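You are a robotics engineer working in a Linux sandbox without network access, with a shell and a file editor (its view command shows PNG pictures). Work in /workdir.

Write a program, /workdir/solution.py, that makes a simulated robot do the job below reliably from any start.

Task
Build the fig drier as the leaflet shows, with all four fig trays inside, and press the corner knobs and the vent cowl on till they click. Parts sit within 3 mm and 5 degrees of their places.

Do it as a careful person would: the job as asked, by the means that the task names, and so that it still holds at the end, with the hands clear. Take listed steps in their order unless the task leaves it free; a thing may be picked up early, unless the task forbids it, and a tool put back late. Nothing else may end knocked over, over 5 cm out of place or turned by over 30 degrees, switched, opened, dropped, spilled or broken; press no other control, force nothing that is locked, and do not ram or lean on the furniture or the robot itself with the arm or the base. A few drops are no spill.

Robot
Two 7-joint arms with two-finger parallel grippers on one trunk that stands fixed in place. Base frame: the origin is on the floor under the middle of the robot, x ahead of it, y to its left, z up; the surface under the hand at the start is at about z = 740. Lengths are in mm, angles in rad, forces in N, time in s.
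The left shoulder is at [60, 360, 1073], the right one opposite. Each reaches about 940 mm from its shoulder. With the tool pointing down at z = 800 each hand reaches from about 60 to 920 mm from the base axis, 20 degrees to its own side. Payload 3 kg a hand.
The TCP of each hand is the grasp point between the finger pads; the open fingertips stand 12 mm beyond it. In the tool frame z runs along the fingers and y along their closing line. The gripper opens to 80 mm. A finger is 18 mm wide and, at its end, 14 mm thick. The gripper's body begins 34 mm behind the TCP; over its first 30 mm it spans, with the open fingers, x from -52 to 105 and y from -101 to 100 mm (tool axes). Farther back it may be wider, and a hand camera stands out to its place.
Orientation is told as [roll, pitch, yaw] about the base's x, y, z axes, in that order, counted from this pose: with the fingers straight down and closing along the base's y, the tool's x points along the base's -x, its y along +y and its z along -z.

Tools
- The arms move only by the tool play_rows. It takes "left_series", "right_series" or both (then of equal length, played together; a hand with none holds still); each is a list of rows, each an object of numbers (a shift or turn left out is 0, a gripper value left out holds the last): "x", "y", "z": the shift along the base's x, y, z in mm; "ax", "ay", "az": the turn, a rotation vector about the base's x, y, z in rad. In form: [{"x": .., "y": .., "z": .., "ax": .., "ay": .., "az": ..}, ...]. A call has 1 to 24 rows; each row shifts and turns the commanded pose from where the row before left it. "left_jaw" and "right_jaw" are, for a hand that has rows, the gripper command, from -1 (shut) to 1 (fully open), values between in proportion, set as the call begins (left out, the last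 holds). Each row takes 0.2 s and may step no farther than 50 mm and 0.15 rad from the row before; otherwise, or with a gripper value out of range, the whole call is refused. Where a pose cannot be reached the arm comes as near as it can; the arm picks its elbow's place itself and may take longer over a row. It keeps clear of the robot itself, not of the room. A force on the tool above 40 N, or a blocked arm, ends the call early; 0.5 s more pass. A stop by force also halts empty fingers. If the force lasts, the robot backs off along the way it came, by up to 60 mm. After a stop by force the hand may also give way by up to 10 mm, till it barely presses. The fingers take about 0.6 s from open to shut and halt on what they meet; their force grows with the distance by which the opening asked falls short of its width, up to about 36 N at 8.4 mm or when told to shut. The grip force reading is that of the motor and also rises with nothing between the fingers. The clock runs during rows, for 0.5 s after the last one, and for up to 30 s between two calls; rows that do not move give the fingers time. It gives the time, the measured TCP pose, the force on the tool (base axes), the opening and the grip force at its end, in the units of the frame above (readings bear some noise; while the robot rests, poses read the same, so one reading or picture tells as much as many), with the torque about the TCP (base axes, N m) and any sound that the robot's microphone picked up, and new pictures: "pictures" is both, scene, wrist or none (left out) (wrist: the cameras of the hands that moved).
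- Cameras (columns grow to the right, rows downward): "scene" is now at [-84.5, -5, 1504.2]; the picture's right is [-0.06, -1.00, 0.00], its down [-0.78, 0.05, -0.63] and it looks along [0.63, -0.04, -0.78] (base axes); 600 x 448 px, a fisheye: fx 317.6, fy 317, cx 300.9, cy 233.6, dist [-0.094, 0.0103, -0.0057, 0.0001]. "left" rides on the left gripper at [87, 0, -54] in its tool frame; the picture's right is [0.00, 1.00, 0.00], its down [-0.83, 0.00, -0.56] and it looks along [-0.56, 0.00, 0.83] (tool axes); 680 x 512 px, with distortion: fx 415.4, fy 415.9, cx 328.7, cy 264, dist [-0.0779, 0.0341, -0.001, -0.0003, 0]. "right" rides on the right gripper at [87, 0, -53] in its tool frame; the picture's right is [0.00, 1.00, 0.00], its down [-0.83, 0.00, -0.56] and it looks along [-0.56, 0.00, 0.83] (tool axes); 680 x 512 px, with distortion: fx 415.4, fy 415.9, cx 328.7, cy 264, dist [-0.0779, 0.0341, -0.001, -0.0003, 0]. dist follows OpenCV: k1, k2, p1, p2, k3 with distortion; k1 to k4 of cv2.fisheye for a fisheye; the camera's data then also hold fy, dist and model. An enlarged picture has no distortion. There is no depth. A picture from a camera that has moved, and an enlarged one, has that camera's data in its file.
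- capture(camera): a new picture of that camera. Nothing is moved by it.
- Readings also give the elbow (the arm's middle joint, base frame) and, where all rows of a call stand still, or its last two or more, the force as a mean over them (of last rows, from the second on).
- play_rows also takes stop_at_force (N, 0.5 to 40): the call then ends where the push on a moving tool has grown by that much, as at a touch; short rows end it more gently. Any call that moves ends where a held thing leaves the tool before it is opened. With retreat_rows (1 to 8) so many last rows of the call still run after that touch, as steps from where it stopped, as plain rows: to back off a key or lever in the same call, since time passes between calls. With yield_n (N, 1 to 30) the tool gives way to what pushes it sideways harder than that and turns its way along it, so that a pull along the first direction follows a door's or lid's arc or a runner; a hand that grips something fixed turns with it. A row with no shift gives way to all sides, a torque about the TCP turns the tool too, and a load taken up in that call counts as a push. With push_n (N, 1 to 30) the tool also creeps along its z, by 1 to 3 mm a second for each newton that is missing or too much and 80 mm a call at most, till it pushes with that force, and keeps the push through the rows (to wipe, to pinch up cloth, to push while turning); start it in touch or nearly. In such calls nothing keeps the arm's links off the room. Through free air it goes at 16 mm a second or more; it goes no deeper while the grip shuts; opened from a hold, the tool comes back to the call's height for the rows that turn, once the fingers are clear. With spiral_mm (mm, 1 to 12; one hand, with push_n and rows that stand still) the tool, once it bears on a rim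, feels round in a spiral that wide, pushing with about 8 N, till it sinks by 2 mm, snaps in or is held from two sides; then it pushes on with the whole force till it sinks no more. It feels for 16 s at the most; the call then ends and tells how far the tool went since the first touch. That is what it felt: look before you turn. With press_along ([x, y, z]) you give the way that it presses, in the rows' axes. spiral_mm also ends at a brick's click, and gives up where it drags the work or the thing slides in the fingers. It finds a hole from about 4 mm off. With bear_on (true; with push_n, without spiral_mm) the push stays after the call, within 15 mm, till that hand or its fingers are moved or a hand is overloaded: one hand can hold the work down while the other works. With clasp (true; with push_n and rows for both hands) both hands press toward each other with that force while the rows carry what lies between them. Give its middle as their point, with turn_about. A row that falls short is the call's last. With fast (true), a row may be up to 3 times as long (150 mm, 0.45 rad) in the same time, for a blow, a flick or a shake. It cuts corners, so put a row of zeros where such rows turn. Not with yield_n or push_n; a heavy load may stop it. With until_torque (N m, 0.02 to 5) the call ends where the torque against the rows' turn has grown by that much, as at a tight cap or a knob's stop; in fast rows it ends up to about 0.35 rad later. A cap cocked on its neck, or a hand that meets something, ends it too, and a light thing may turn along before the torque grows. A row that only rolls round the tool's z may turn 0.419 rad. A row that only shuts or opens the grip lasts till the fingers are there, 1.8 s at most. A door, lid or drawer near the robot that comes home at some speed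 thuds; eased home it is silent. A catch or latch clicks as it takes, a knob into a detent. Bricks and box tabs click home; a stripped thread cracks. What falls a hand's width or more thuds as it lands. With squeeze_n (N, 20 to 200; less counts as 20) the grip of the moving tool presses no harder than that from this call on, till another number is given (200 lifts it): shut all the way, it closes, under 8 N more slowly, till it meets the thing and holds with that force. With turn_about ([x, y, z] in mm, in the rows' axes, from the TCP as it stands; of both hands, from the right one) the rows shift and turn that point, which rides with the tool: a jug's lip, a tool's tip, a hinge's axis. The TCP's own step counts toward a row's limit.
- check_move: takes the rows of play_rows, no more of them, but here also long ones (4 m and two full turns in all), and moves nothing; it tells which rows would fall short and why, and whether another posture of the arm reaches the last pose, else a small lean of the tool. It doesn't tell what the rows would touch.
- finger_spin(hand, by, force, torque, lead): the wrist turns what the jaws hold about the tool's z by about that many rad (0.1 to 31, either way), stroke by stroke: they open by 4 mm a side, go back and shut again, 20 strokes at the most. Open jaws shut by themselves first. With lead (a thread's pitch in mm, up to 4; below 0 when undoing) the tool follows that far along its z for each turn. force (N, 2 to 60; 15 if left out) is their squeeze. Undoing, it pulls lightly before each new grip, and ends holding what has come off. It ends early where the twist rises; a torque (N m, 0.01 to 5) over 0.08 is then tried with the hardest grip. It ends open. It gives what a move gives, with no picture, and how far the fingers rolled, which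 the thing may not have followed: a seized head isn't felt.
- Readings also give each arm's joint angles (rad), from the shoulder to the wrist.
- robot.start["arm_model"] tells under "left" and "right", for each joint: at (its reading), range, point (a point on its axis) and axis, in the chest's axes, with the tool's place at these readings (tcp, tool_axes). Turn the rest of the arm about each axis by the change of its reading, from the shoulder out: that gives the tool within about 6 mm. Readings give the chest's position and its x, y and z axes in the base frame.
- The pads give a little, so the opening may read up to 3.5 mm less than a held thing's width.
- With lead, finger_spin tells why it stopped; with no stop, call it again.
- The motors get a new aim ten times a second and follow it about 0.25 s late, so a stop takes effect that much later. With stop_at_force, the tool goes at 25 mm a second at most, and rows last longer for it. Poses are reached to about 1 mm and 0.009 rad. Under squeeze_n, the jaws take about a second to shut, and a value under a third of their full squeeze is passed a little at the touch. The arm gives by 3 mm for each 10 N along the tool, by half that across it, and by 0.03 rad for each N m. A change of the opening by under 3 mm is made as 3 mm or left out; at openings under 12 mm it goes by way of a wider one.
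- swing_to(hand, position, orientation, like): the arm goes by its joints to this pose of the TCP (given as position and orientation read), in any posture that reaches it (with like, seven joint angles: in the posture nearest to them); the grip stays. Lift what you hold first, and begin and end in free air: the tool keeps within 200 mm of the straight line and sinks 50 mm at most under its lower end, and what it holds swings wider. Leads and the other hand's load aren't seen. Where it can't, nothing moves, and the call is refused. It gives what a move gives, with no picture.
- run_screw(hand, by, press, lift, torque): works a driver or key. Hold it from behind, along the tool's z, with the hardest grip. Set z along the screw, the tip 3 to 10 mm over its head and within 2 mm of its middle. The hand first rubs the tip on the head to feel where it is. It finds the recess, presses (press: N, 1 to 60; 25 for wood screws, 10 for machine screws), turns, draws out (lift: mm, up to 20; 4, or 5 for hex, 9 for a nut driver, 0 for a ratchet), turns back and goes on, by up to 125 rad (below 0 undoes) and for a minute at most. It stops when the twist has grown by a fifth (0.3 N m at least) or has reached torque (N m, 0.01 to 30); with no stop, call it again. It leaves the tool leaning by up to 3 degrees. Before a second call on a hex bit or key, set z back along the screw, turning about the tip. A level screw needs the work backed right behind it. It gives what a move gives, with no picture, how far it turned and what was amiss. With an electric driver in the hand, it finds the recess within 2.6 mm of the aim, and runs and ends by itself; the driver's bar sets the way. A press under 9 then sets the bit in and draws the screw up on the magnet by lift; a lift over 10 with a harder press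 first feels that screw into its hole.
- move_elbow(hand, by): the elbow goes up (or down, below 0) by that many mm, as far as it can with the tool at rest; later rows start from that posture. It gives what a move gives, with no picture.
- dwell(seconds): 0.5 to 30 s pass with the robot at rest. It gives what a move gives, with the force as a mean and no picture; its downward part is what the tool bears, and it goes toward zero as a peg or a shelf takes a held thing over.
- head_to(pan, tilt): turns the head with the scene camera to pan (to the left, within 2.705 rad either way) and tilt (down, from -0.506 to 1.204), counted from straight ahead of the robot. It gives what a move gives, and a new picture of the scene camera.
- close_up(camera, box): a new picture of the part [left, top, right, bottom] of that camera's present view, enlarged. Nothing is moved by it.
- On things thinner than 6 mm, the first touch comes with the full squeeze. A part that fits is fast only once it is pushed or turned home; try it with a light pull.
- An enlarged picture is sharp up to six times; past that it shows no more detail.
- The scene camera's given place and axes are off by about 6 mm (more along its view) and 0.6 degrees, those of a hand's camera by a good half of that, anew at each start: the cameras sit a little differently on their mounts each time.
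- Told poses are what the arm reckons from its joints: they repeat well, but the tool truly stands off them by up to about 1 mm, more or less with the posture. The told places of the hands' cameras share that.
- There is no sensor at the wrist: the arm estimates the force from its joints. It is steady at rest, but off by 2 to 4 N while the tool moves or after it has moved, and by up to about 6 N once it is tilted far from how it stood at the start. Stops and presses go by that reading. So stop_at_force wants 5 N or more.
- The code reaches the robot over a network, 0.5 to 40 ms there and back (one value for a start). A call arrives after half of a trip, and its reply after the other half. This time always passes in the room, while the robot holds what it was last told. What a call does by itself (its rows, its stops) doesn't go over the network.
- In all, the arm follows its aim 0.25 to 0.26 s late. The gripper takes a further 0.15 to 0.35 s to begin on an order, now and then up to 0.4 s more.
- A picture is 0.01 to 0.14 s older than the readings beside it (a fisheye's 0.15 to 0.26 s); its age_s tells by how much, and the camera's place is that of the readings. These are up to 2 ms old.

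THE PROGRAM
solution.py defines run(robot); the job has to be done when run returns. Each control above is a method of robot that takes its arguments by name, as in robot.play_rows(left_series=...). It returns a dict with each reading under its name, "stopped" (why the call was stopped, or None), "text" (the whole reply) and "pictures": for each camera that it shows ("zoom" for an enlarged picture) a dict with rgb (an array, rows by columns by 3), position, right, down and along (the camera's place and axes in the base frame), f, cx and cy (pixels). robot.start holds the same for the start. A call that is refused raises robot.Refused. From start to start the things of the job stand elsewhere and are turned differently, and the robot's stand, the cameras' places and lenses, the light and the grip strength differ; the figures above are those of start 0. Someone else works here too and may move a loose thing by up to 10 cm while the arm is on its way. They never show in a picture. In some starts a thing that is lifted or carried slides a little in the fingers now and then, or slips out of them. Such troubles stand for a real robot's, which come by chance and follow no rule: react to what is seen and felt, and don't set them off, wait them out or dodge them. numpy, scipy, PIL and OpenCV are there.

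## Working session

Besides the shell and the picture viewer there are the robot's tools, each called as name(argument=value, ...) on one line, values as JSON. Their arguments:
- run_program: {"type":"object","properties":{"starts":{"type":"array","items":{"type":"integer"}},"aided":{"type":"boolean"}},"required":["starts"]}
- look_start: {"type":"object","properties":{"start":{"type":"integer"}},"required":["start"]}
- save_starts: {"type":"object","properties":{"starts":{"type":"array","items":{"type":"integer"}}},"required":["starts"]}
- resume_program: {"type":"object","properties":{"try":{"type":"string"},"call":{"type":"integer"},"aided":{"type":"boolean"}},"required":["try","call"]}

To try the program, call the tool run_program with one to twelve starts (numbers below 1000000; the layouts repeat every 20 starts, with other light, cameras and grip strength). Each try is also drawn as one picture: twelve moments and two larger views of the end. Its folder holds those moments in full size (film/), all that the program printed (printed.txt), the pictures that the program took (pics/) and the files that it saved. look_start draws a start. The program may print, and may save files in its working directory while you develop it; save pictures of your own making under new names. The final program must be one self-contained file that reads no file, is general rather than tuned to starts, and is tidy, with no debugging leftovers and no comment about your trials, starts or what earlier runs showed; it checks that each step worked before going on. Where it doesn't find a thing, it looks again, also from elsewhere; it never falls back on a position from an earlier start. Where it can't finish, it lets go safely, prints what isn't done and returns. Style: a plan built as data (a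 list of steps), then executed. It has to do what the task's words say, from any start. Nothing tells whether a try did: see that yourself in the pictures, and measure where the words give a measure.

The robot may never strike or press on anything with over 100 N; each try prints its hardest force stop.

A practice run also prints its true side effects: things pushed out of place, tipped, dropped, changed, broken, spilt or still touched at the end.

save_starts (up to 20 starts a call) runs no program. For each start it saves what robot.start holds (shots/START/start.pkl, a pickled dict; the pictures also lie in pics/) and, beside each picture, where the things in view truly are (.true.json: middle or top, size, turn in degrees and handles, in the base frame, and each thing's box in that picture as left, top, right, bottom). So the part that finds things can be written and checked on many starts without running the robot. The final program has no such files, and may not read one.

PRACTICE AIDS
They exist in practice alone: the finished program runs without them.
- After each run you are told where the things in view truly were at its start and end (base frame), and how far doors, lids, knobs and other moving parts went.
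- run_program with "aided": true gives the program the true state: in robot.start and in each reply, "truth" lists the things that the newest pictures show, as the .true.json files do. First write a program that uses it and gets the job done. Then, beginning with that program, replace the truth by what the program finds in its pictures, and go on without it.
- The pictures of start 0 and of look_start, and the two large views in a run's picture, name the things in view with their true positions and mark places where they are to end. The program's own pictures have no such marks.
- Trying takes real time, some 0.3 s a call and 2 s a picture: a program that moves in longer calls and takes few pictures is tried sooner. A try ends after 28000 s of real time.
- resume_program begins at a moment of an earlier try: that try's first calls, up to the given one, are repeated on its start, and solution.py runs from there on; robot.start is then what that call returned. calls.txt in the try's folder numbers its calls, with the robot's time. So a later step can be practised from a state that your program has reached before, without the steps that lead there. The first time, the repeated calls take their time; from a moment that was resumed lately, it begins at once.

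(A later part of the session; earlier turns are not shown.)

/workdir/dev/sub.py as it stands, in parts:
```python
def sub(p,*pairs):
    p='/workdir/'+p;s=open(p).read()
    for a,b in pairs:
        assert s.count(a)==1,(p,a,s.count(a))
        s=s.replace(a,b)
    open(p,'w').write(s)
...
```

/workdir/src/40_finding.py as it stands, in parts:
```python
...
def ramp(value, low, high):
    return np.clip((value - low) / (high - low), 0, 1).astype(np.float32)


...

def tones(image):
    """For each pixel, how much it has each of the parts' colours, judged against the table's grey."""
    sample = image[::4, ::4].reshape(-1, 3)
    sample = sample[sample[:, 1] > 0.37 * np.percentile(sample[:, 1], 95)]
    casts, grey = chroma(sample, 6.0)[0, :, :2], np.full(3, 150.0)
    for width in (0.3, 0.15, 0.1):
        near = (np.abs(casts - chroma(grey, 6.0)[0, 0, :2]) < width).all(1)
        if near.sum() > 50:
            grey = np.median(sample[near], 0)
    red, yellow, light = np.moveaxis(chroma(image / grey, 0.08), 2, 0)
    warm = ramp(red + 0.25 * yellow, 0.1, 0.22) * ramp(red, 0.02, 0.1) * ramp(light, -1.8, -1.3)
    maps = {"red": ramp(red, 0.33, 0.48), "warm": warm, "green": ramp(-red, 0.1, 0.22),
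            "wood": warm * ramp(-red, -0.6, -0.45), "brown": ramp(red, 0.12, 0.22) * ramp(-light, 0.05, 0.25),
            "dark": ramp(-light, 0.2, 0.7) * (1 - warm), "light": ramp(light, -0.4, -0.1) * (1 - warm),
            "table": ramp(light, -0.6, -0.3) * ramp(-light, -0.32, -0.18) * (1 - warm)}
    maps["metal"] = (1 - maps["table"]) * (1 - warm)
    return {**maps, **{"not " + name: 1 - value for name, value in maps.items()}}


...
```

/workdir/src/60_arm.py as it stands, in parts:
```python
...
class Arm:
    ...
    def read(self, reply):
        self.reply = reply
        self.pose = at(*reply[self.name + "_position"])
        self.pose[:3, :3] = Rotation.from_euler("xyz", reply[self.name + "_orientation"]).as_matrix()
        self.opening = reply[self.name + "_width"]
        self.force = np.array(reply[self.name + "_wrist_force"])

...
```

```bash
cd /workdir && cat src/80_builder.py
```

```text
# ---------------------------------------------------------------- the job

NUDGES = [(0.0, 0.0), (0.0, 0.0), (0.8, 0.0), (-0.8, 0.0), (0.0, 0.8), (0.0, -0.8)]
HINDRANCES = {KNOBS: 250, COWLS: 250, TRAYS: 250, ROOFS: 800}  # what it is worth, in mm of way, to leave them be


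class Builder(Handler):
    """Builds the drier."""

    def __init__(self, robot):
        super().__init__(robot)
        self.measured = []

    # Getting ready

    def look_round(self):
        self.survey(self.head_views(), (ROOFS, BASES, RACKS, TRAYS))

    def calibrate(self, hand, kind):
        arm = getattr(self, hand)
        part = max(self.find(kind), key=lambda part: arm.slack(part.pose))
        if not self.visit(arm, part):
            raise Setback(f"the {kind.name} is not where it was")
        self.calibrate_hand(arm, part)
        self.measured.append(part)

    def take_stock(self):
        self.table_z = float(np.mean([part.pose[2, 3] for part in self.measured]))
        views = self.calibrate_head(self.head_views(), self.measured)
        self.survey(views, ON_TABLE)
        self.known_area = self.free_area(views)

    # Getting a part into a hand that can bring it to its seat

    def placings(self, arm, kind, seat, grip, spare=6.0, base=None):
        """The poses on the base, each with its way in, by which the arm can seat a part that it holds by this grip."""
        if not grip.seats or kind is TRAYS and arm is self.right:
            return
        base = self.base.pose if base is None else base
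        found = [(pose, entry) for pose in ([seat] if kind is TRAYS else kind.spun(seat)) for entry in kind.entries
                 if all(arm.reaches(base @ pose @ shift @ grip.pose, spare) for shift in (entry[0], entry[-1], kind.last))]
        for pose, entry in sorted(found, key=lambda placing: arm.strain(base @ placing[0] @ placing[1][0] @ grip.pose)):
            if tilt_of(grip.pose) < 0.05 or self.is_clear(arm, base @ pose @ grip.pose, grip.opening, self.obstacles()):
                yield pose, entry

    def best_hold(self, kind, places, seat):
        """The hold, if any, by which one of some parts goes straight from its place to the seat."""
        options = []
        for arm, grip in itertools.product(self.arms, kind.grips):
            for pose, _ in itertools.islice(self.placings(arm, kind, seat, grip), 1):
                strain = arm.strain(self.base.pose @ pose @ grip.pose)
                options += [(strain + self.cost(hold) + 0.05 * apart(place, self.base.pose), hold)
                            for part, place in places.items() for hold in self.holds(arm, part, place, [grip])]
        return next(iter(self.open_holds([hold for _, hold in sorted(options, key=lambda option: option[0])])), None)

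    def routes(self, giver, kind, held, seat, passes):
        """Hand-overs (grip, pose) that bring a part to a hand that can seat it, at once or by a further one."""
        for grip in (grip for grip in kind.grips if not grip.pinch and grip.cost <= 100):
            if any(self.placings(giver.mate, kind, seat, grip)) if passes == 1 else not grip.seats:
                poses = self.meetings(giver, kind, held, grip)
                if poses and (passes == 1 or any(self.routes(giver.mate, kind, grip.pose, seat, 1))):
                    yield from ((grip, pose) for pose in poses[:4])

    def pass_on(self, arm, seat):
        """Hands the held part over toward a hand that can seat it; returns whether there was a way."""
        self.withdraw(arm.mate, arm.mate.rest)
        for passes in (1, 2):
            for grip, pose in self.routes(arm, arm.load.kind, inverse(arm.lie), seat, passes):
                if self.can_go((arm, pose @ inverse(arm.lie)), (arm.mate, pose @ grip.pose)):
                    self.hand_over(arm, grip, pose)
                    return True
        return False

    def bring_nearer(self, part, seat):
        """Moves a part on toward a pose from which it can go to the seat; returns whether there was a way."""
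        kind = part.kind
        if kind.marks:
            return self.shift(part, (spot for spot in self.free_spots(part, [self.base.pose])
                                     if self.best_hold(kind, {part: spot}, seat)))
        for hold in self.all_holds(part):
            if self.is_open(hold) and any(any(self.routes(hold.arm, kind, hold.grip.pose, seat, passes)) for passes in (1, 2)):
                self.pick(hold)
                return True
        return False

    def fetch(self, kind, seat):
        """Picks up a part for the seat or brings one nearer. One that has strayed goes first."""
        for stray in (True, False):
            parts = [part for part in self.find(kind) if part.stray == stray]
            hold = parts and self.best_hold(kind, {part: part.pose for part in parts}, seat)
            if hold:
                self.pick(hold)
            if hold or any(self.bring_nearer(part, seat) for part in parts):
                return
        raise Setback(f"no {kind.name} can be reached")

    def take(self, kind, seat):
        """Returns an arm that holds a part for this seat."""
        for _ in range(10):
            arm = self.left if self.left.load else self.right
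            if not arm.load:
                self.fetch(kind, seat)
            elif any(self.placings(arm, kind, seat, arm.grip, 2)):
                return arm
            elif kind.marks or not self.pass_on(arm, seat):
                self.put_back(arm)
        raise Setback(f"no {kind.name} could be taken")

    # The base

    def is_workable(self, base, spare):
        """Whether the arms reach all that they have to build on a base in this pose."""
        jobs = [(FRAMES, NEAR_SEAT), (FRAMES, FAR_SEAT), (SCREENS, BACK_SEAT), (SCREENS, FRONT_SEAT),
                (TRAYS, TRAY_SEATS[0]), (TRAYS, TRAY_SEATS[-1]), (ROOFS, ROOF_SEAT)]
        return all(any(any(self.placings(self.left if kind is TRAYS else self.right, kind, seat, grip, spare, base))
                       for grip in kind.grips[:2]) for kind, seat in jobs)

    def track(self, *stops):
        """The base's poses on its way through these stops."""
        return [at(*(share * (end - start)[:3, 3])) @ start
                for start, end in zip((self.base.pose, *stops), stops) for share in np.linspace(0, 1, 9)]

    def in_the_way(self, stops, spare):
        backs = [inverse(pose) for pose in self.track(*stops)]
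        found = []
        for part in self.standing(self.base):
            if part.holder is not self.base and any(apart(part.pose, stop) < 300 for stop in (self.base.pose, *stops)):
                points = moved(part.pose, part.kind.shape.points[::4])
                gaps = [BASE.gap(moved(back, points)) for back in backs]
                if min(gaps) < min(spare, gaps[0] - 1) or gaps[-1] < part.kind.room + spare - 8:
                    found.append(part)
        return found

    def choose_site(self):
        """The stops on the base's way to the handiest place to build at, and the parts that have to make way."""
        base, options = self.base.pose, []
        edge = self.known_area[0, 0] + base[0, 3] - self.base.points()[:, 0].min()
        for x, y in itertools.product(np.arange(edge - 20, 760, 10), base[1, 3] + np.arange(-120, 121, 10)):
            site = at(x, y, base[2, 3], yaw_of(base))
            beyond = sum(self.right.slack(site @ raised(seat, 30)) < 15 for seat in KNOB_SEATS)
            cost = apart(site, base) + 5 * max(0.0, edge - x) + 50 * beyond
            options += [(cost, [site]), (cost + 60, [at(base[0, 3] - x) @ site, site])]
        best = (math.inf, None, [])
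        for cost, stops in sorted(options, key=lambda option: option[0]):
            if cost < best[0] and self.is_workable(stops[-1], 22):
                hindrances = self.in_the_way(stops, 12)
                cost += sum(HINDRANCES.get(part.kind, math.inf) for part in hindrances)
                if cost < best[0]:
                    best = (cost, stops, hindrances)
        if best[1] is None:
            raise Setback("there is no room to build the drier")
        return best[1:]

    def is_handy(self, part, place, site):
        """Whether a part in this place can be picked up to be built in, even with the whole drier at the site."""
        points = np.vstack([moved(site, WHOLE_DRIER.skin), self.all_of(RACKS)[0].points()])
        return any(self.is_clear(arm, hold.hand, grip.opening, points, 5.0)
                   for arm in ([self.left] if part.kind is TRAYS else self.arms) for grip in part.kind.grips if grip.seats
                   for hold in self.holds(arm, part, place, [grip]))

    def move_aside(self, part, track):
        return self.shift(part, (spot for spot in self.free_spots(part, track) if self.is_handy(part, spot, track[-1])))

    def make_room(self, track):
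        """Moves one of the trays farther out, toward the table's left corners; returns whether there was a way."""
        def remoteness(pose):
            return pose[1, 3] + abs(pose[0, 3] - self.known_area[:, 0].mean())

        for tray in sorted(self.find(TRAYS), key=lambda tray: -remoteness(tray.pose)):
            spots = [spot for spot in self.free_spots(tray, track) if remoteness(spot) > remoteness(tray.pose) + 25]
            if self.shift(tray, (spot for spot in sorted(spots, key=remoteness, reverse=True)
                                 if self.is_handy(tray, spot, track[-1]))):
                return True
        return False

    def gather(self, *stops):
        """Brings out, while they can be reached, the parts that the drier would hide at the end of these stops."""
        self.empty_hands()
        track = self.track(*stops) or [self.base.pose]
        for part in (*self.find(TRAYS), *self.find(KNOBS), *self.find(COWLS)):
            for _ in range(2):
                if self.is_handy(part, part.pose, track[-1]) or part.lost or not self.move_aside(part, track):
                    break

    def clear_site(self, landmark=None):
        """Looks at the base, or at a part on it, and moves away what is in its way; returns the stops on that way."""
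        self.empty_hands()
        for _ in range(10):
            base, = self.find(BASES)
            if self.visit(self.nearer_arm(base), landmark or base):
                stops, hindrances = self.choose_site()
                if not hindrances:
                    self.gather(*stops)
                    self.building = True
                    return stops
                track = self.track(*stops)
                if not (any(self.move_aside(part, track) for part in hindrances) or self.make_room(track)):
                    raise Setback(f"there is no room for the {hindrances[0].kind.name}")
        raise Setback("the way for the base cannot be cleared")

    def draw_base(self, frame, stop):
        """Takes hold of a side frame that is pegged into the base and slides the base to the stop by it."""
        way = (stop - self.base.pose)[:3, 3]
        heading = way / np.linalg.norm(way)
        holds = [hold for hold in self.all_holds(frame) if hold.grip.seats and hold.arm.reaches(at(*way) @ hold.hand)]
        holds.sort(key=lambda hold: self.cost(hold) + 10 * hold.hand[:3, 3] @ heading)
        hold = next(filter(self.is_open, holds), None)  # at its trailing end, or else it would tip out of the holes
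        if hold is None:
            raise Setback("the base cannot be reached")
        arm = hold.arm
        arm.set_jaws(hold.grip.opening)
        self.travel(arm, backed(hold.hand, 35))
        self.close_on(arm, frame, hold.grip)
        start = arm.pose
        braced = start @ rolled(0.14 * np.cross(heading, UP) @ start[:3, 0])  # this keeps the frame upright
        try:
            arm.move(at(*way / 4) @ braced, at(*way) @ braced, stride=5, stop_at_force=15)
            arm.go(at(*(arm.pose - start)[:3, 3]) @ start)
            arm.let_go()
        finally:
            self.put_at(self.base, at(*(arm.pose - start)[:2, 3]) @ self.base.pose)
        arm.lift(35)
        self.locate(arm.mate, self.base)
        frame.pose = self.base.pose @ frame.seat
        self.measure(arm, frame)

    def site_base(self, seat):
        """Draws the base, by the side frame in this seat, to where the arms reach all of the drier."""
        for count in range(6):
            frame = self.build_in(FRAMES, seat, Builder.stand_in)
            stops = self.clear_site(frame)
            if apart(stops[-1], self.base.pose) < (30 if count else 5) and self.is_workable(self.base.pose, 12) \
                    and not self.in_the_way([self.base.pose], 4):
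                return
            self.draw_base(frame, stops[0])
        raise Setback("the base is not within reach")

    # Putting a part in

    def line_up(self, arm, seat):
        """Brings the held part before its seat and measures both; returns its pose on the base and its way in."""
        kind = arm.load.kind
        for _ in range(5):
            pose, entry = next(self.placings(arm, kind, seat, arm.grip, 2), (None, None))
            if pose is None:
                raise Setback(f"the {kind.name} cannot be brought to its place")
            start = pose @ at(*entry[0][:3, 3]) @ kind.hover
            goal = self.base.pose @ start @ inverse(arm.lie)
            self.travel(arm, goal if apart(arm.pose, goal) < 30 else self.overhead(arm, goal))
            offset = (self.measure(arm, arm.load) - start)[:3, 3]
            if np.linalg.norm(offset[:2]) < 8 and offset[2] < 40:
                return pose, entry
        raise Setback(f"the {kind.name} cannot be lined up")

    def engage(self, arm, seat):
        """Brings the held part some way into its seat; returns the pose on the base that it is to have."""
        for nudge in NUDGES:
            pose, entry = self.line_up(arm, seat)
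            way = [self.base.pose @ at(*nudge) @ pose @ shift @ inverse(arm.lie) for shift in entry]
            arm.settle(way[0], arm.lie[:3, 3])
            arm.move(*way[1:], start=way[0], stride=3.0 if arm.load.kind is TRAYS else 1.5, stop_at_force=10)
            error = step_of(inverse(pose @ entry[-1]) @ self.measure(arm, arm.load))
            if np.linalg.norm(error[:2]) < 4 and error[2] < 2.5 and np.linalg.norm(error[3:5]) < 0.04:
                return pose
            back = self.shift_to(arm, pose @ entry[0] @ at(y=22)) if arm.load.kind is TRAYS else (0, 0, 15)
            arm.go(at(*back) @ arm.pose, stride=8)
            self.locate(arm.mate, self.base)
        raise Setback(f"the {arm.load.kind.name} does not go in")

    def shift_to(self, arm, pose):
        """The shift that takes the held part to a pose on the base."""
        return (self.base.pose @ pose - arm.held())[:3, 3]

    def stand_in(self, arm, seat):
        """Lowers a side frame, a screen or the roof into its seat and lets go."""
        part, pose = arm.load, self.engage(arm, seat)
        for _ in range(4):
            if part.kind is SCREENS:
                arm.settle(raised(self.base.pose @ pose, -self.shift_to(arm, pose)[2]) @ inverse(arm.lie))
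            above_trays = self.base.pose[2, 3] + TRAY_SEATS[-1][2, 3] + TRAY_HEIGHT + FINGERTIP + 3
            depth = self.shift_to(arm, pose)[2] - 1.0
            if seat is FRONT_SEAT:
                depth = max(depth, above_trays - arm.pose[2, 3])
            if not arm.feel((0, 0, depth), 10, stride=4):
                break
            self.measure(arm, part)
            if self.lacks(part, seat) < 5:
                break
        else:
            arm.go(self.overhead(arm, arm.pose), stride=10)
            raise Setback(f"the {part.kind.name} jams")
        arm.let_go().pose = self.base.pose @ pose
        arm.lift(30)
        self.measure(arm, part)

    def slide_in(self, arm, seat):
        """Slides a tray in on its runners as far as the hand goes and lets go."""
        self.engage(arm, seat)
        if arm.feel(self.shift_to(arm, raised(seat @ TRAYS.last, 4)), 8, stride=5):
            if np.linalg.norm(self.shift_to(arm, seat @ TRAYS.last)) > 8:
                arm.go(at(*self.shift_to(arm, seat @ TRAYS.entries[0][0] @ at(y=22))) @ arm.pose, stride=10)
                raise Setback("the tray catches on the frames")
        arm.feel((0, 0, self.shift_to(arm, seat)[2]), 6, stride=1.5)
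        part = arm.let_go()
        part.pose = self.base.pose @ seat @ at(y=(inverse(self.base.pose) @ part.pose)[1, 3])
        arm.lift(18)
        arm.go(self.behind_tray(seat, self.lacks(part, seat) + 8, 18), stride=20)

    def set_on(self, arm, seat):
        """Sets a knob on its peg or the cowl in its collar and lets go."""
        arm.clicked = False
        pose = self.engage(arm, seat)
        arm.feel((0, 0, self.shift_to(arm, pose)[2] + 1.0), 6, stride=1.5)
        part = arm.let_go()
        part.pose, part.clicked = self.base.pose @ raised(pose, 2), arm.clicked
        arm.go(backed(arm.pose, 30), stride=10)

    # Bringing it home

    def seating(self, part, seat):
        """Of the poses on the base in which a part fills the seat, the one nearest to its own."""
        return min(part.kind.spun(seat), key=lambda pose: misfit_of(self.base.pose @ pose, part.pose)[1])

    def lacks(self, part, seat):
        """How far a part still has to go into the seat; without end if it is not on its way in."""
        kind, on_base, pose = part.kind, inverse(self.base.pose) @ part.pose, self.seating(part, seat)
        x, y, z = moved(on_base, kind.top) - moved(pose, kind.top)
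        across, along, most = (z, y, 60) if kind is TRAYS else (y, z, 12)
        straight = tilt_of(on_base) < 0.15 if kind.round else misfit_of(on_base, pose)[1] < 0.08
        return along if straight and math.hypot(x, across) < 4 and -4 < along < most else math.inf

    def behind_tray(self, seat, distance, height=0.0):
        """The left hand's pose with the back of an open finger at a tray that stands out this far."""
        poses = [self.base.pose @ seat @ at(0, distance + TRAY_DEPTH / 2 + FINGER_BACK, TRAY_HEIGHT + height, yaw)
                 for yaw in (0, math.pi)]
        return min(poses, key=lambda pose: abs(self.left.roll(pose)))

    def push_tray(self, part, seat, beyond):
        """Pushes a tray that lies on its runners to the middle, or a little beyond."""
        arm, out = self.left, self.lacks(part, seat)
        self.travel(arm, self.behind_tray(seat, out + 8, 18))
        arm.set_jaws(80)
        arm.settle(self.behind_tray(seat, out + 6))
        arm.feel((self.behind_tray(seat, -beyond) - arm.pose)[:3, 3], 8, stride=4)
        reached = (arm.pose - self.behind_tray(seat, 0))[:3, 3] @ self.base.pose[:3, 1]
        arm.go(self.behind_tray(seat, reached + 5), self.behind_tray(seat, reached + 5, 60), stride=15)
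        part.pose = self.base.pose @ seat @ at(y=max(reached, 0.0))
        self.measure(arm, part)

    def press_on(self, part):
        """Presses the shut fingertips on the top of a part: firmly where it is to click."""
        top, points = moved(part.pose, part.kind.top), self.obstacles(part)
        options = [(arm, at(*top, yaw_of(arm.pose) + turn) @ pitched(lean) @ at(-7 * np.sign(lean), 0, FINGERTIP + 4))
                   for arm in self.arms for turn in turns(12) for lean in (0, 0.15, -0.15, 0.3, -0.3)]
        for arm, pose in sorted(options, key=lambda option: 200 * tilt_of(option[1])
                                + misfit_of(option[1], option[0].pose) @ (1, 50)):
            if arm.reaches(raised(pose, 15), 3) and self.is_clear(arm, pose, 0, points):
                break
        else:
            raise Setback(f"the {part.kind.name} cannot be reached")
        self.travel(arm, raised(pose, 12))
        arm.set_jaws(0)
        arm.settle(raised(pose, 6))
        arm.feel((0, 0, -25), 6, stride=2)
        arm.lift(arm.press(28 if part.kind.round else 8) + 25)
        part.clicked = part.kind.round and arm.clicked
        if not part.clicked:
            arm.set_jaws(80)
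            self.measure(arm, part)

    def build_in(self, kind, seat, put_in):
        """Puts a part in its seat, unless it is there already, brings it home and returns it."""
        self.find(kind)
        part = next((part for part in self.standing() if part.kind is kind and not part.doubts
                     and self.lacks(part, seat) < math.inf), None)
        if part is None:
            arm = self.take(kind, seat)
            part = arm.load
            put_in(self, arm, seat)
        for count in range(4):
            lack = self.lacks(part, seat)
            if part.clicked or ((count > 1 and lack < 0.8) if kind.round else lack < 1.7):
                part.holder, part.seat = self.base, self.seating(part, seat)
                part.pose = self.base.pose @ part.seat
                return part
            if lack == math.inf:
                break
            self.push_tray(part, seat, 0.3 + 1.2 * count) if kind is TRAYS else self.press_on(part)
        part.stray, part.doubts = True, 1
        raise Setback(f"the {kind.name} does not sit in its place")

    def empty_hands(self):
        for arm in self.arms:
            if arm.load:
                self.put_back(arm)

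    def finish(self):
        self.empty_hands()
        self.park()
```

```bash
cd /workdir && cat dev/mk.sh dev/sum.sh dev/lc.sh dev/lg.sh dev/sub.py dev/hd.py; cat /tmp/t2.py; wc -l dev/trace.py dev/kin.py
```

```text
#!/bin/bash
# usage: [DROPS="dict(frame=.5,screen=.5,tray=.2,roof=.3,knob=.3,cowl=.5,most=4,rows=(2,30))"] [SEED=n] mk.sh [stop step] [state file]   |  mk.sh final
cd /workdir
if [ "$1" = final ]; then cat src/*.py > solution.py; else
( cat src/*.py dev/trace.py; echo "STOP, DROPS, SEED = ${1:-99}, ${DROPS:-None}, ${SEED:-0}"; if [ -n "$2" ]; then echo "RESUME = '/workdir/$2'"; else echo "RESUME = None"; fi ) > solution.py; fi
python3 -m py_compile solution.py && rm -rf __pycache__
#!/bin/bash
# sum.sh runprefix : one line per run plus setbacks
for d in /workdir/runs/$1*; do echo "== $(basename $d) $(grep '=====' $d/log.txt | tail -1)"; grep -E '!!!|STOP stopped|HEARD' $d/log.txt | grep -v "'snap')\]" | sed -E 's/^([0-9]+ [^ ]+) .*(STOP|HEARD)/\1 \2/' | cut -c1-${W:-200} | head -${N:-12}; done
#!/bin/bash
# lc.sh run fromcall tocall [grep]
awk -v a=$2 -v b=$3 '$1>=a && $1<=b' /workdir/runs/$1*/log.txt | grep -E "${4:-.}" | sed -E 's/\] F \[/ F[/; s/, / /g; s/ +/ /g; s/stopped in //; s/; the commanded pose.*//' | cut -c1-${W:-210}
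#!/bin/bash
# lg.sh run from to [grep]
sed -n "/===== $2 /,/===== $3 /p" /workdir/runs/$1*/log.txt | grep -E "${4:-.}" | sed -E 's/\] F \[/ F[/; s/, / /g; s/ +/ /g; s/ t[0-9.]+ / /' | cut -c1-${W:-230}
def sub(p,*pairs):
    p='/workdir/'+p;s=open(p).read()
    for a,b in pairs:
        assert s.count(a)==1,(p,a,s.count(a))
        s=s.replace(a,b)
    open(p,'w').write(s)
def between(p,a,b,new):
    p='/workdir/'+p;s=open(p).read();assert s.count(a)==1,(a,s.count(a));i=s.index(a);j=s.index(b,i) if b else len(s)
    open(p,'w').write(s[:i]+new+s[j:])
exec(open('/workdir/dev/off.py').read())
import os,time;os.chdir('/tmp');exec(open('/workdir/dev/trace.py').read())
fit,adjust=_fit0,_adjust
def pk(path):
    d=pickle.load(open(glob.glob('/workdir/runs/'+path+'*')[0],'rb'));d['b'],d['part']=thawed(d['state']);d['views']=unpack(d['views']);return d
def picno(run,call):
    n=0
    for l in open(glob.glob('/workdir/runs/'+run+'*')[0]+'/calls.txt'):
        w=l.split()
        if w and w[0].isdigit() and int(w[0])<=call and ('close_up' in l or 'head_to' in l): n+=1
    return n
def state(run,n): return thawed(open(glob.glob('/workdir/runs/'+run+'*')[0]+f'/state{n:02d}.pkl','rb').read())[0]
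def shot(run,call,arm): return View(load(sorted(glob.glob(glob.glob('/workdir/runs/'+run+'*')[0]+'/pics/*.png'),key=lambda f:int(f.split('/')[-1].split('_')[0]))[2+picno(run,call)]),arm.mount_error)
exec(open('/workdir/dev/hd.py').read())
for f in sorted(glob.glob('/workdir/runs/036_start24/hunt05*'))[:1]:
    d=pk(f[14:]); b,part,views=d['b'],d['part'],d['views']; spot=d['point'][:2]
    low,high=np.maximum(spot-260,AREA[0]-60),np.minimum(spot+260,AREA[1]+60)
    h=Hunt(views,b.blockers(part,at(*spot)),part.kind,np.r_[low,b.table_z-CELL],np.r_[high,b.table_z+310])
    for g in h.guesses(5): print(moved(g,part.kind.middle), h.merits(h.grids,(g@at(*part.kind.middle))[None]))
    print('true',h.merits(h.grids,at(601,-443,758)[None]))
    ims=[]
    for v in views:
        im=v.image[...,::-1].astype(np.uint8).copy(); m=(v.tones['metal']*255).astype(np.uint8)
        c=v.pixels([[601,-443,758]])[0].astype(int); x0,y0=np.clip(c-60,0,None)
        ims+=[cv2.resize(x[y0:y0+120,x0:x0+120],(240,240)) for x in (im,np.dstack([m]*3))]
    save(ims,cols=6)
  167 dev/trace.py
  141 dev/kin.py
  308 total
```

```bash
cd /workdir && cat dev/trace.py
```

```text
# ======================= development tracer (never part of the final program)
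import pickle, os, sys, traceback, time as _time
np.set_printoptions(precision=2, suppress=True, linewidth=200)
_L = open('log.txt', 'w')
_S = dict(calls=0, pics=0, truth={}, last=None, builder=None)
def log(*a):
    print(_S['calls'], *a, file=_L); _L.flush()
def six(T):
    s = step_of(T); return np.r_[s[:3], np.degrees(s[3:])]
def who(n=2, k=2):
    f = sys._getframe(n); out = []
    while f and len(out) < k:
        if f.f_code.co_name not in ('play', 'move', 'call', '<lambda>', 'wrapped_', '<listcomp>', 'fit', '_fit', '<genexpr>', 'go', 'lift'): out.append(f.f_code.co_name)
        f = f.f_back
    return '<'.join(out)
class Spy:
    def __init__(s, r): s.r = r; s.start = r.start; s.Refused = r.Refused
    def __getattr__(s, name):
        def call(**k):
            r = getattr(s.r, name)(**k); _S['calls'] += 1
            if r.get('truth'): _S['last'] = r['truth']
            if name != 'play_rows' and r.get('heard'): log(name, 'HEARD', r['heard'])
            if name in ('move_elbow', 'swing_to'): log(name, k['hand'][0], f"t{r['clock']}", r[k['hand'] + '_position'], r[k['hand'] + '_elbow'], r[k['hand'] + '_joint angles'], r['stopped'] or '')
            if name == 'check_move' and 'fall short' in r['text']: log('check', list(k)[0][0], r['text'][:400].replace('\n', ' | '))
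            if name == 'close_up': _S.setdefault('shots', []).append({k: v for k, v in r['pictures']['zoom'].items() if k != 'rgb'})
            if name == 'play_rows':
                h = 'left' if 'left_series' in k else 'right'; rows = k[h + '_series']
                d = np.array([sum(q.get(c, 0) for q in rows) for c in 'xyz'])
                extra = [l for l in r['text'].split('\n') if l.split(':')[0] not in r] + ([('HEARD', r['heard'])] if r.get('heard') else [])
                log(who(), h[0], f"t{r['clock']}", len(rows), np.round(d, 1), '->', r[h + '_position'], r[h + '_orientation'], 'F', r[h + '_wrist_force'], 'w', r[h + '_width'], ('STOP ' + ('touch ' + r['stopped'][11:17] if 'as much as was asked' in r['stopped'] else r['stopped'][:200])) if r['stopped'] else '', extra or '')
            return r
        return call
def draw(sights, poses, tag):
    ims = {}
    for (view, shape, blockers), pose in zip(sights, poses):
        im = ims.setdefault(id(view), np.ascontiguousarray(np.asarray(view.picture['rgb'], np.uint8)[..., ::-1])); t = Trace(view, shape, pose, blockers, 0.6)
        for p, a in zip(t.pixels, t.agreement()): cv2.circle(im, tuple(np.round(p * 8).astype(int)), 7, (0, 255, 0) if a > .3 else (255, 0, 255), -1, cv2.LINE_AA, 3)
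    for i, im in enumerate(ims.values()): cv2.imwrite(f"o{_S['calls']:04d}_{tag}{i}.jpg", im[::-1, ::-1] if im.shape[1] == 680 else im, [cv2.IMWRITE_JPEG_QUALITY, 85])
_adjust, _fit0 = adjust, fit
def name_of(shape): return next((k for k, v in globals().items() if v is shape and k.isupper()), 'DRIER')
def near_truth(shape, pose):
    n = {'BASE': 'drier base', 'DRIER': 'drier base', 'ROOF': 'drier roof', 'TRAY': 'fig tray', 'KNOB': 'corner knob', 'COWL': 'vent cowl', 'FRAME': 'side frame', 'SCREEN': 'fly screen'}.get(name_of(shape))
    T = [t for t in _S['last'] or [] if t['name'] == n]
    if not T: return ''
    c = moved(pose, (6.5, 0, 0)) if n == 'side frame' else pose[:3, 3]
    t = min(T, key=lambda t: np.linalg.norm(c - (*t['centre'][:2], t['foot_top_z'][0])))
    return f"true {t['centre'][:2]} z{t['foot_top_z'][0]} yaw{t['yaw']} tilt{t['tilt']}"
def _fit(views, shape, guess, spread, blockers=(), reaches=COARSE, starts=(None,)):
    pose, q = _fit0(views, shape, guess, spread, blockers, reaches, starts)
    w = who(1, 2)
    if _S.get('fits') is not None: _S['fits'].append((pose, q))
    elif 'enter' not in w and 'locate' not in w and 'scan' not in w:
        log('  fit', w, name_of(shape), f'q={q:.2f}', fmt(six(pose)), 'd', fmt(six(inverse(guess) @ pose)), near_truth(shape, pose))
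        if len(views) == 1 and 'calibrate' not in w: draw([(views[0], shape, blockers)], [pose], name_of(shape))
    return pose, q
fmt = lambda v: '[' + ' '.join(f'{x:.1f}' for x in v) + ']'
def report(w, sights, place, u, tr, n=1):
    k = 1 if len(sights) > 1 else 0; P = place(u); U = u.reshape(-1, 6) * [1, 1, 1, 57.3, 57.3, 57.3]
    log('  adj', w, name_of(sights[k][1]), f'n{n} q', ' '.join(f'{agreement_of([t]):.2f}' for t in tr), *map(fmt, U[:2]), 'at', fmt(six(P[k])), *(['rel', fmt(six(inverse(P[0]) @ P[1]))] if k else []), near_truth(sights[k][1], P[k]))
    draw(sights, P, 'm_' + name_of(sights[k][1]))
def adjust_(sights, place, spread, reaches=COARSE, start=None):
    u, tr = _adjust(sights, place, spread, reaches, start)
    w = sys._getframe(1).f_code.co_name
    if w == 'attempt':
        P = place(u); _S.setdefault('attempts', []).append((sights, lambda u, P=P: P, u, tr))
    elif w not in ('fit', '<listcomp>'): report(who(2, 1), sights, place, u, tr)
    return u, tr
fit, adjust = _fit, adjust_
_KINDS = {k.name: k for k in (*ON_TABLE, FRAMES, SCREENS)}
_GRIPS = {id(g): (k.name, i) for k in _KINDS.values() for i, g in enumerate(k.grips)}
import io
class Pk(pickle.Pickler):
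    def persistent_id(s, x):
        if isinstance(x, Kind): return ('kind', x.name)
        if isinstance(x, Grip) and id(x) in _GRIPS: return ('grip', *_GRIPS[id(x)])
        if isinstance(x, Spy): return ('robot',)
        if isinstance(x, View): return ('view', {**x.picture, 'rgb': None})
        if isinstance(x, dict) and 'pictures' in x: return ('reply', {k: v for k, v in x.items() if k != 'pictures'})
        if isinstance(x, type) and x.__name__ in ('Part', 'Arm', 'Builder', 'Grip'): return ('cls', x.__name__)
class Un(pickle.Unpickler):
    def persistent_load(s, p):
        if p[0] == 'kind': return _KINDS[p[1]]
        if p[0] == 'grip': return _KINDS[p[1]].grips[p[2]]
        if p[0] == 'robot': return s.robot
        if p[0] == 'view': return View({**p[1], 'rgb': np.zeros((512, 680, 3), np.uint8)})
        return p[1] if p[0] == 'reply' else globals()[p[1]]
def frozen(x):
    f = io.BytesIO(); Pk(f).dump(x); return f.getvalue()
def thawed(data, robot=None):
    u = Un(io.BytesIO(data)); u.robot = robot; return u.load()
def dump(b, number, name=None): open(name or f'state{number:02d}.pkl', 'wb').write(frozen((b, number, _S['calls'])))
_measure = Scout.measure
def measure(self, arm, part):
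    st = dict(state=frozen((self, arm, part)), calls=_S['calls']); _S['shots'] = st['shots'] = []
    _S['attempts'] = A = []; out = None; w = who(2, 1)
    try:
        out = _measure(self, arm, part); return out
    finally:
        if A:
            key = (lambda a: -agreement_of(a[3][1::2])) if out is None else (lambda a: np.abs(inverse(a[1](0)[0]) @ a[1](0)[1] - out).sum())
            report(w, *min(A, key=key), n=len(A))
        st['truth'] = _S['last']; pickle.dump(st, open('measures.pkl', 'ab')); _S['shots'] = []
Scout.measure = measure
def pack(views): return [dict(pic={**v.picture, 'rgb': cv2.imencode('.png', np.asarray(v.picture['rgb'], np.uint8))[1]}, err=inverse(v.told) @ v.pose, hands=[(s.boxes, p) for s, p in v.hands]) for v in views]
def unpack(L): return [View({**d['pic'], 'rgb': cv2.imdecode(d['pic']['rgb'], 1)}, d['err'], [(Shape(meshes=s), p) for s, p in d['hands']]) for d in L]
_around, _inspect, _recover = Scout.views_around, Scout.inspect, Scout.recover
def views_around(self, point, radius):
    c = _S['calls']; views = _S['views'] = _around(self, point, radius); f = sys._getframe(1)
    pickle.dump(dict(state=frozen((self, f.f_locals['part'])), views=pack(views), point=point, guess=f.f_locals.get('guess'), truth=_S['last']), open(f"{'hunt' if radius > 250 else 'insp'}{_S['calls']:04d}.pkl", 'wb'))
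    log('  views', f.f_code.co_name, len(views), 'from call', c, fmt(point)); return views
def inspect(self, part, guesses):
    _S['fits'] = F = []; t = _time.time(); ok = _inspect(self, part, guesses); _S['fits'] = None
    F.sort(key=lambda r: -r[1]); k = part.kind
    log('!!! inspect', k.name, ok, 'q', fmt([100 * r[1] for r in F[:4]]), 'mid', fmt(moved(F[0][0], k.middle)), 'tilt %.0f' % np.degrees(tilt_of(part.pose if ok else F[0][0])), near_truth(k.shape, at(*moved(F[0][0], k.middle))), f'{_time.time() - t:.0f}s')
    draw([(v, k.shape, self.blockers(part, F[0][0])) for v in _S['views']], [F[0][0]] * 9, 'insp')
    return ok
def recover(self, part):
    dump(self, _S['step'], f"lost{_S['calls']:04d}.pkl"); _recover(self, part); dump(self, _S['step'], f"found{_S['calls']:04d}.pkl")
Scout.views_around, Scout.inspect, Scout.recover = views_around, inspect, recover
_close, _play = Handler.close_on, Arm.play
def close_on(self, arm, part, grip):
    log('  grip', arm.name, part.kind.name, _GRIPS.get(id(grip), (0, 'rough'))[1], 'pinch' * grip.pinch, 'tilt %.2f' % tilt_of(part.pose @ grip.pose))
    first = not part.stray; _close(self, arm, part, grip)
    if DROPS and first and _S['rng'].random() < DROPS.get(part.kind.name.split()[1], 0) and _S.setdefault('drops', 0) < DROPS['most']:
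        _S['drop'] = int(_S['rng'].integers(*DROPS['rows']))
def play(self, rows, **options):
    n = _S.get('drop')
    if n is None or not self.load: _S['drop'] = n if self.mate.load else None; return _play(self, rows, **options)
    if n >= len(rows) or options: _S['drop'] = max(0, n - len(rows)); return _play(self, rows, **options)
    _S['drop'] = None; _S['drops'] += 1
    if n: _play(self, rows[:n])
    log('!!! harness opens the jaws', self.load.kind.name, fmt(self.held()[:3, 3]))
    self.read(self.robot.play_rows(**{self.name + '_series': rows[n:n + 2], self.name + '_jaw': (self.grip.width + 12) / 40 - 1}))
    self.read(self.robot.dwell(seconds=1.0)); self.load.lost = True
    raise Setback(f"the {self.let_go().kind.name} was dropped by the harness")
Handler.close_on, Arm.play = close_on, play
def restore(robot, path):
    b, number, _S['calls'] = thawed(open(path, 'rb').read(), robot); return b, number
_locate = Scout.locate
def locate(self, arm, holder):
    old = holder.pose; _S['fits'] = F = []
    try: _locate(self, arm, holder)
    finally: _S['fits'] = None; log('  locate', holder.kind.name, fmt([100 * r[1] for r in F]), fmt(six(holder.pose)), 'd', fmt(six(inverse(old) @ holder.pose)))
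Scout.locate = locate
_print = print
def print(*a, **k):
    _print(*a, **k)
    if 'file' not in k: log('!!!', *a)
def run(robot):
    robot = Spy(robot); t0 = _time.time()
    _S['rng'] = np.random.default_rng(int(np.asarray(robot.start['pictures']['left']['rgb']).sum() if 'left' in robot.start.get('pictures', {}) else 0) + SEED)
    builder, first = restore(robot, RESUME) if RESUME else (Builder(robot), 0)
    try:
        for number, step in list(enumerate(PLAN))[first:]:
            _S['step'] = number; dump(builder, number); log('=====', number, step[0], f'{_time.time() - t0:.0f}s')
            if number >= STOP: break
            ok = carry_out(builder, *step)
            if number in (0, 3):
                for p in builder.parts: log('   part', p.kind.name, six(p.pose)[[0, 1, 2, 5]], near_truth(p.kind.shape, p.pose))
                log('   mounts', six(builder.left.mount_error), six(builder.right.mount_error), six(builder.head_error))
            if not ok:
                print('FAILED at', number, step[0]); break
        else: print('built')
    except Exception:
        print(traceback.format_exc()[-900:])
```

```bash
cd /workdir && cp -r src src_v5 && time python3 /tmp/t2.py; ls runs/036_start24/*.pkl | tr '\n' ' ' | sed 's/runs\/036_start24\///g'; W=160 dev/lg.sh 036_start24 20 21 '!!!|views' | head -30
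```

```text
[ 458.25 -694.28  797.91] [0.51]
[ 848.29 -253.47  777.99] [0.48]
[ 757.38 -232.09  773.83] [0.47]
[ 847.81 -389.71  776.89] [0.45]
[ 848.3  -340.54  775.58] [0.45]
true [0.16]
found0103.pkl found0946.pkl found0967.pkl hunt0095.pkl hunt0546.pkl hunt0588.pkl hunt0618.pkl hunt0651.pkl hunt0665.pkl hunt0684.pkl hunt0722.pkl hunt0751.pkl hunt0781.pkl hunt0800.pkl hunt0819.pkl hunt0857.pkl hunt0886.pkl hunt0918.pkl hunt0936.pkl hunt0963.pkl insp0101.pkl insp0555.pkl insp0567.pkl insp0579.pkl insp0593.pkl insp0599.pkl insp0608.pkl insp0623.pkl insp0632.pkl insp0640.pkl insp0653.pkl insp0657.pkl insp0667.pkl insp0669.pkl insp0671.pkl insp0696.pkl insp0703.pkl insp0711.pkl insp0729.pkl insp0733.pkl insp0741.pkl insp0756.pkl insp0763.pkl insp0770.pkl insp0784.pkl insp0788.pkl insp0792.pkl insp0804.pkl insp0806.pkl insp0808.pkl insp0827.pkl insp0836.pkl insp0848.pkl insp0862.pkl insp0868.pkl insp0878.pkl insp0889.pkl insp0896.pkl insp0904.pkl insp0920.pkl insp0924.pkl insp0928.pkl insp0940.pkl insp0942.pkl insp0965.pkl lost0088.pkl lost0535.pkl lost0671.pkl lost0808.pkl lost0960.pkl measures.pkl state00.pkl state01.pkl state02.pkl state03.pkl state04.pkl state05.pkl state06.pkl state07.pkl state08.pkl state09.pkl state10.pkl state11.pkl state12.pkl state13.pkl state14.pkl state15.pkl state16.pkl state17.pkl state18.pkl state19.pkl state20.pkl 546 views recover 5 from call 535 [600.5 -443.8 790.3]
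555 views inspect 4 from call 546 [571.1 -493.4 1038.5]
555 !!! inspect vent cowl False q [17.2 16.8 16.6 14.5] mid [584.6 -494.4 1045.0] tilt 78 true [601.0 -443.0] z740.0 yaw9.0 tilt0 34s
567 views inspect 5 from call 555 [457.6 -697.0 805.6]
567 !!! inspect vent cowl False q [16.5 16.2 16.1 16.0] mid [452.7 -709.7 810.4] tilt 55 true [601.0 -443.0] z740.0 yaw9.0 tilt0 50s
579 views inspect 5 from call 567 [513.1 -422.7 1002.2]
579 !!! inspect vent cowl False q [18.4 17.7 17.3 16.1] mid [539.3 -395.3 1004.7] tilt 62 true [601.0 -443.0] z740.0 yaw9.0 tilt0 55s
588 views recover 4 from call 579 [722.5 -520.0 790.3]
593 views inspect 2 from call 588 [864.9 -622.5 1001.4]
593 !!! inspect vent cowl False q [29.9 22.7 21.3 20.4] mid [845.5 -613.5 998.4] tilt 59 true [601.0 -443.0] z740.0 yaw9.0 tilt0 20s
599 views inspect 3 from call 593 [666.3 -559.1 1039.1]
599 !!! inspect vent cowl False q [19.9 19.8 19.7 19.6] mid [653.7 -555.4 1057.3] tilt 57 true [601.0 -443.0] z740.0 yaw9.0 tilt0 28s
608 views inspect 4 from call 599 [676.3 -770.4 801.0]
608 !!! inspect vent cowl False q [29.0 23.4 21.8 19.9] mid [675.2 -758.4 795.7] tilt 60 true [601.0 -443.0] z740.0 yaw9.0 tilt0 41s
618 views recover 4 from call 608 [722.5 -180.0 790.3]
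623 views inspect 1 from call 618 [969.1 40.5 791.4]
623 !!! inspect vent cowl False q [35.8 35.0 34.3 33.8] mid [973.8 27.0 771.6] tilt 79 true [601.0 -443.0] z740.0 yaw9.0 tilt0 16s
632 views inspect 4 from call 623 [676.6 -219.0 1040.7]
632 !!! inspect vent cowl False q [22.9 22.8 22.7 22.4] mid [668.5 -218.2 1035.2] tilt 10 true [601.0 -443.0] z740.0 yaw9.0 tilt0 37s
640 views inspect 3 from call 632 [784.1 55.2 993.6]
640 !!! inspect vent cowl False q [30.2 19.3 19.0 19.0] mid [770.6 54.1 978.5] tilt 69 true [601.0 -443.0] z740.0 yaw9.0 tilt0 36s
651 views recover 5 from call 640 [722.5 180.0 790.3]
653 views inspect 1 from call 651 [968.9 85.5 788.4]
653 !!! inspect vent cowl False q [40.8 35.4 34.1 33.8] mid [948.4 122.7 822.2] tilt 56 true [601.0 -443.0] z740.0 yaw9.0 tilt0 10s
657 views inspect 2 from call 653 [968.1 241.0 793.6]
657 !!! inspect vent cowl False q [27.0 26.7 26.5 25.6] mid [951.4 264.3 809.0] tilt 139 true [601.0 -443.0] z740.0 yaw9.0 tilt0 20s
665 views recover 4 from call 657 [722.5 520.0 790.3]
667 views inspect 1 from call 665 [969.3 437.4 799.7]
667 !!! inspect vent cowl False q [39.8 39.8 37.4 34.2] mid [956.4 436.9 797.0] tilt 123 true [601.0 -443.0] z740.0 yaw9.0 tilt0 9s
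668 travel<views_around l 1 [-0.2 -5.8 37.2] -> [842.8 432.9 1109.1] [-0.003 -0.201 -0.001 F[-1.3 -0.8 -1.5] w 80.0 
real	0m1.574s
user	0m2.308s
sys	0m0.236s
```

View /workdir/pics/m.png

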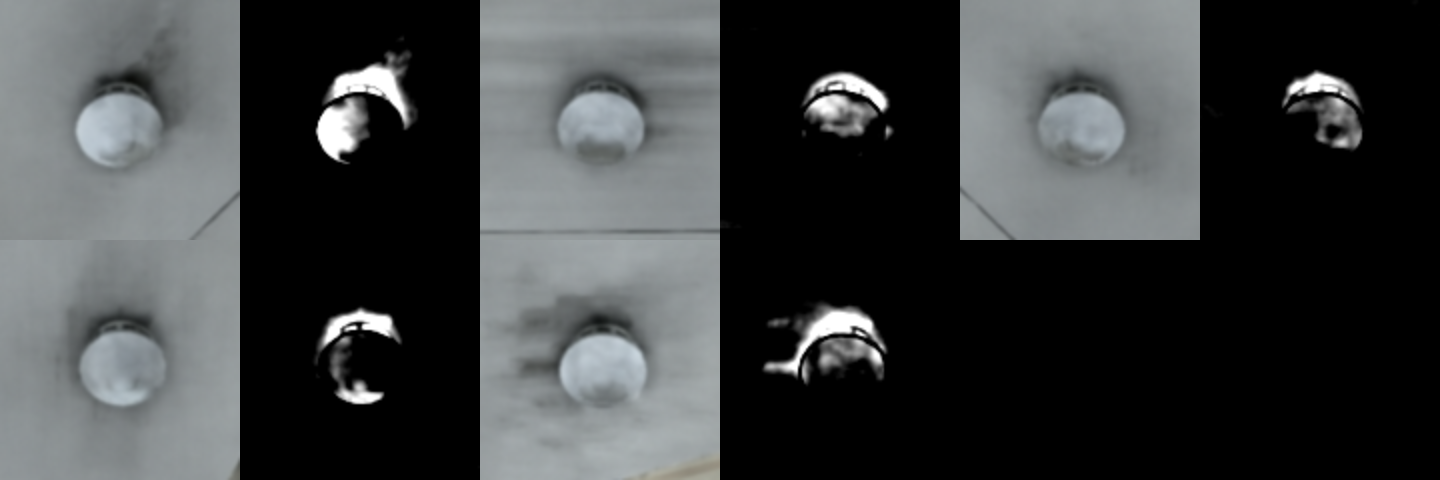

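```bash
cd /workdir && python3 - <<'E'
exec(open('dev/sub.py').read())
sub('src/40_finding.py',('''    maps["metal"] = (1 - maps["table"]) * (1 - warm)
''','''    rims = ramp(cv2.morphologyEx(np.float32(light), cv2.MORPH_GRADIENT, disc(5)), 0.08, 0.16)
    filled = cv2.morphologyEx(np.maximum(rims, 1 - maps["table"]), cv2.MORPH_CLOSE, disc(35))
    maps["metal"] = cv2.morphologyEx(filled * (1 - warm), cv2.MORPH_OPEN, disc(13))  # it may mirror the table's grey
'''),('''def tones(image):''','''def disc(size):
    return cv2.getStructuringElement(cv2.MORPH_ELLIPSE, (size, size))


def tones(image):'''))
E
time python3 /tmp/t2.py
```

```text
[ 602.34 -442.41  758.56] [0.86]
[ 495.04 -349.59  755.3 ] [0.77]
[ 680.8  -195.33  746.84] [0.73]
true [0.8]
real	0m1.919s
user	0m2.801s
sys	0m0.276s
```

```bash
cd /workdir && grep -h "left the tool" runs/03*/log.txt | sed -E 's/.*STOP//' | sort | uniq -c | sort -rn | head -5; grep -n "=====" runs/036_start31/log.txt | tail -4; W=200 dev/lc.sh 036_start31 462 495 | grep -v "travel\|cross" | head -50
```

```text
      4  stopped in row 3 (right hand): the held thing left the tool; the commanded pose is now the measured one 
      3  stopped in row 3 (left hand): the held thing left the tool; the commanded pose is now the measured one 
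      2  stopped in row 7 (left hand): the held thing left the tool; the commanded pose is now the measured one 
      2  stopped in row 2 (left hand): the held thing left the tool; the commanded pose is now the measured one 
      1 682 !!! slide the back screen down: the right arm was stopped in row 8 (left hand): the held thing left the tool; the commanded pose is now the measured one
390:368 ===== 14 slide the front screen down 615s
419:398 ===== 15 set the roof on the pegs 666s
445:425 ===== 16 press corner knob 1 on till it clicks 696s
478:458 ===== 17 press corner knob 2 on till it clicks 743s
462 set_jaws<pick r t690.4 2 [0. 0. 0.] -> [563.4 -372.1 971.9] [-0.002 0.002 0.035 F[2.0 3.3 0.5] w 41.9 
464 grip right corner knob 19 tilt 0.15
465 fit sight<close_on KNOB q=0.77 [624.2 -369.8 740.4 -0.0 -0.0 1.8] d [-0.1 1.3 0.8 -0.0 -0.0 -0.0] true [625.0 -369.0] z740.0 yaw-58.0 tilt0
466 settle<close_on r t694.7 1 [ 0.9 1.3 -8.9] -> [619.2 -369.4 781.1] [0.0 -0.15 0.03 F[1.1 1.7 1.2] w 41.9 
467 settle<close_on r t695.5 1 [0. 0. 1.] -> [619.3 -369.6 782.3] [0.0 -0.152 0.03 F[0.3 1.1 -1.1] w 41.9 
468 feel<close_on r t697.4 7 [ 3.9 0.1 -25.7] -> [624.2 -369.7 756.4] [0.0 -0.15 0.03 F[1.0 0.7 -0.1] w 41.9 
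469 set_jaws<close_on r t699.0 2 [0. 0. 0.] -> [624.1 -369.4 756.4] [0.0 -0.152 0.037 F[1.7 0.5 -1.2] w 20.8 
470 pick<fetch r t700.1 3 [ 0. 0. 30.] -> [622.9 -369.6 786.2] [0.0 -0.15 0.037 F[2.1 -0.8 -1.2] w 20.8 
473 adj line_up KNOB n3 q 0.75 0.42 0.70 0.00 [0.7 1.6 -0.2 -0.1 -0.0 0.1] [-1.4 0.6 -4.0 0.0 0.4 -0.0] at [681.8 162.4 936.8 0.2 -0.1 47.2] rel [83.4 -70.2 195.9 0.2 0.2 -45.3] true [679.0 161.0] z93
474 settle<engage r t706.5 1 [ -2.2 0.5 -15. ] -> [679.8 162.2 942.4] [0.0 -0.159 0.824 F[1.1 1.4 0.0] w 20.6 
475 engage<set_on r t708.3 6 [ 0. 0. -8.] -> [680.0 162.4 935.2] [0.0 -0.159 0.825 F[0.3 1.6 3.6] w 20.6 
477 adj engage KNOB n3 q 0.96 0.42 0.72 0.00 [-0.1 -1.3 -0.2 0.1 0.0 -0.0] [-0.3 -0.6 0.4 -0.0 0.1 0.0] at [679.8 162.2 915.5 -0.0 0.0 47.3] rel [83.2 -66.5 175.0 0.1 0.3 -45.2] true [677.0 161.0] z91
478 feel<set_on r t711.1 5 [ 0. 0. -6.3] -> [680.3 162.4 935.1] [0.0 -0.162 0.826 F[1.4 1.5 2.0] w 20.6 STOP touch row 5 
479 set_jaws<let_go r t712.4 2 [0. 0. 0.] -> [680.3 162.5 935.0] [0.0 -0.162 0.826 F[1.2 1.5 0.9] w 41.5 
480 set_on<build_in r t713.6 3 [-3.3 -3.6 29.6] -> [676.4 158.2 964.9] [0.0 -0.164 0.826 F[1.6 1.1 -0.5] w 41.5 
482 set_jaws<press_on r t715.7 2 [0. 0. 0.] -> [684.5 166.2 958.4] [0.0 -0.143 0.826 F[2.1 2.3 -1.8] w 0.0 
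483 settle<press_on r t716.4 1 [-0.2 0.1 -5.3] -> [684.4 166.4 953.8] [0.0 -0.157 0.825 F[4.6 -0.5 -1.4] w 0.0 
484 settle<press_on r t717.2 1 [ 0. 0. -1.] -> [684.2 166.4 952.2] [0.0 -0.155 0.825 F[4.2 -0.9 -2.4] w 0.0 
485 settle<press_on r t717.9 1 [0. 0. 1.] -> [684.4 166.2 953.5] [0.0 -0.155 0.825 F[3.5 1.0 -0.5] w 0.0 
486 feel<press_on r t721.1 13 [ 0. 0. -25.] -> [684.2 166.6 931.5] [0.0 -0.157 0.825 F[2.0 -0.4 4.2] w 0.0 
487 press<press_on r t722.2 3 [ 0. 0. -3.] -> [684.3 166.8 931.5] [0.0 -0.157 0.825 F[1.0 -0.9 7.0] w 0.0 
488 press<press_on r t723.4 3 [ 0. 0. -3.] -> [684.1 167.3 931.3] [0.0 -0.16 0.825 F[-1.6 -0.5 12.4] w 0.0 
489 press<press_on r t724.5 3 [ 0. 0. -3.] -> [684.2 167.1 931.3] [0.0 -0.162 0.825 F[-1.5 -0.5 14.8] w 0.0 
490 press<press_on r t725.7 3 [ 0. 0. -3.] -> [684.3 167.4 931.2] [-0.002 -0.164 0.825 F[-3.2 -1.3 20.1] w 0.0 
491 press<press_on r t726.8 3 [ 0. 0. -3.] -> [684.3 168.1 931.2] [-0.002 -0.166 0.826 F[-3.4 -1.5 23.6] w 0.0 
492 press<press_on r t728.0 3 [ 0. 0. -3.] -> [684.6 168.1 931.2] [-0.002 -0.168 0.826 F[-4.2 -0.8 26.9] w 0.0 
493 press<press_on r t729.1 3 [ 0. 0. -3.] -> [684.9 168.9 931.4] [-0.002 -0.173 0.826 F[-3.5 -1.7 32.6] w 0.0 
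494 press_on<build_in r t730.6 5 [ 0. 0. 46.] -> [683.9 166.5 954.1] [0.0 -0.155 0.825 F[2.0 1.8 -2.0] w 0.0 
495 set_jaws<press_on r t732.2 2 [0. 0. 0.] -> [683.8 166.4 954.1] [0.0 -0.155 0.825 F[2.8 1.6 -0.5] w 80.0 
```

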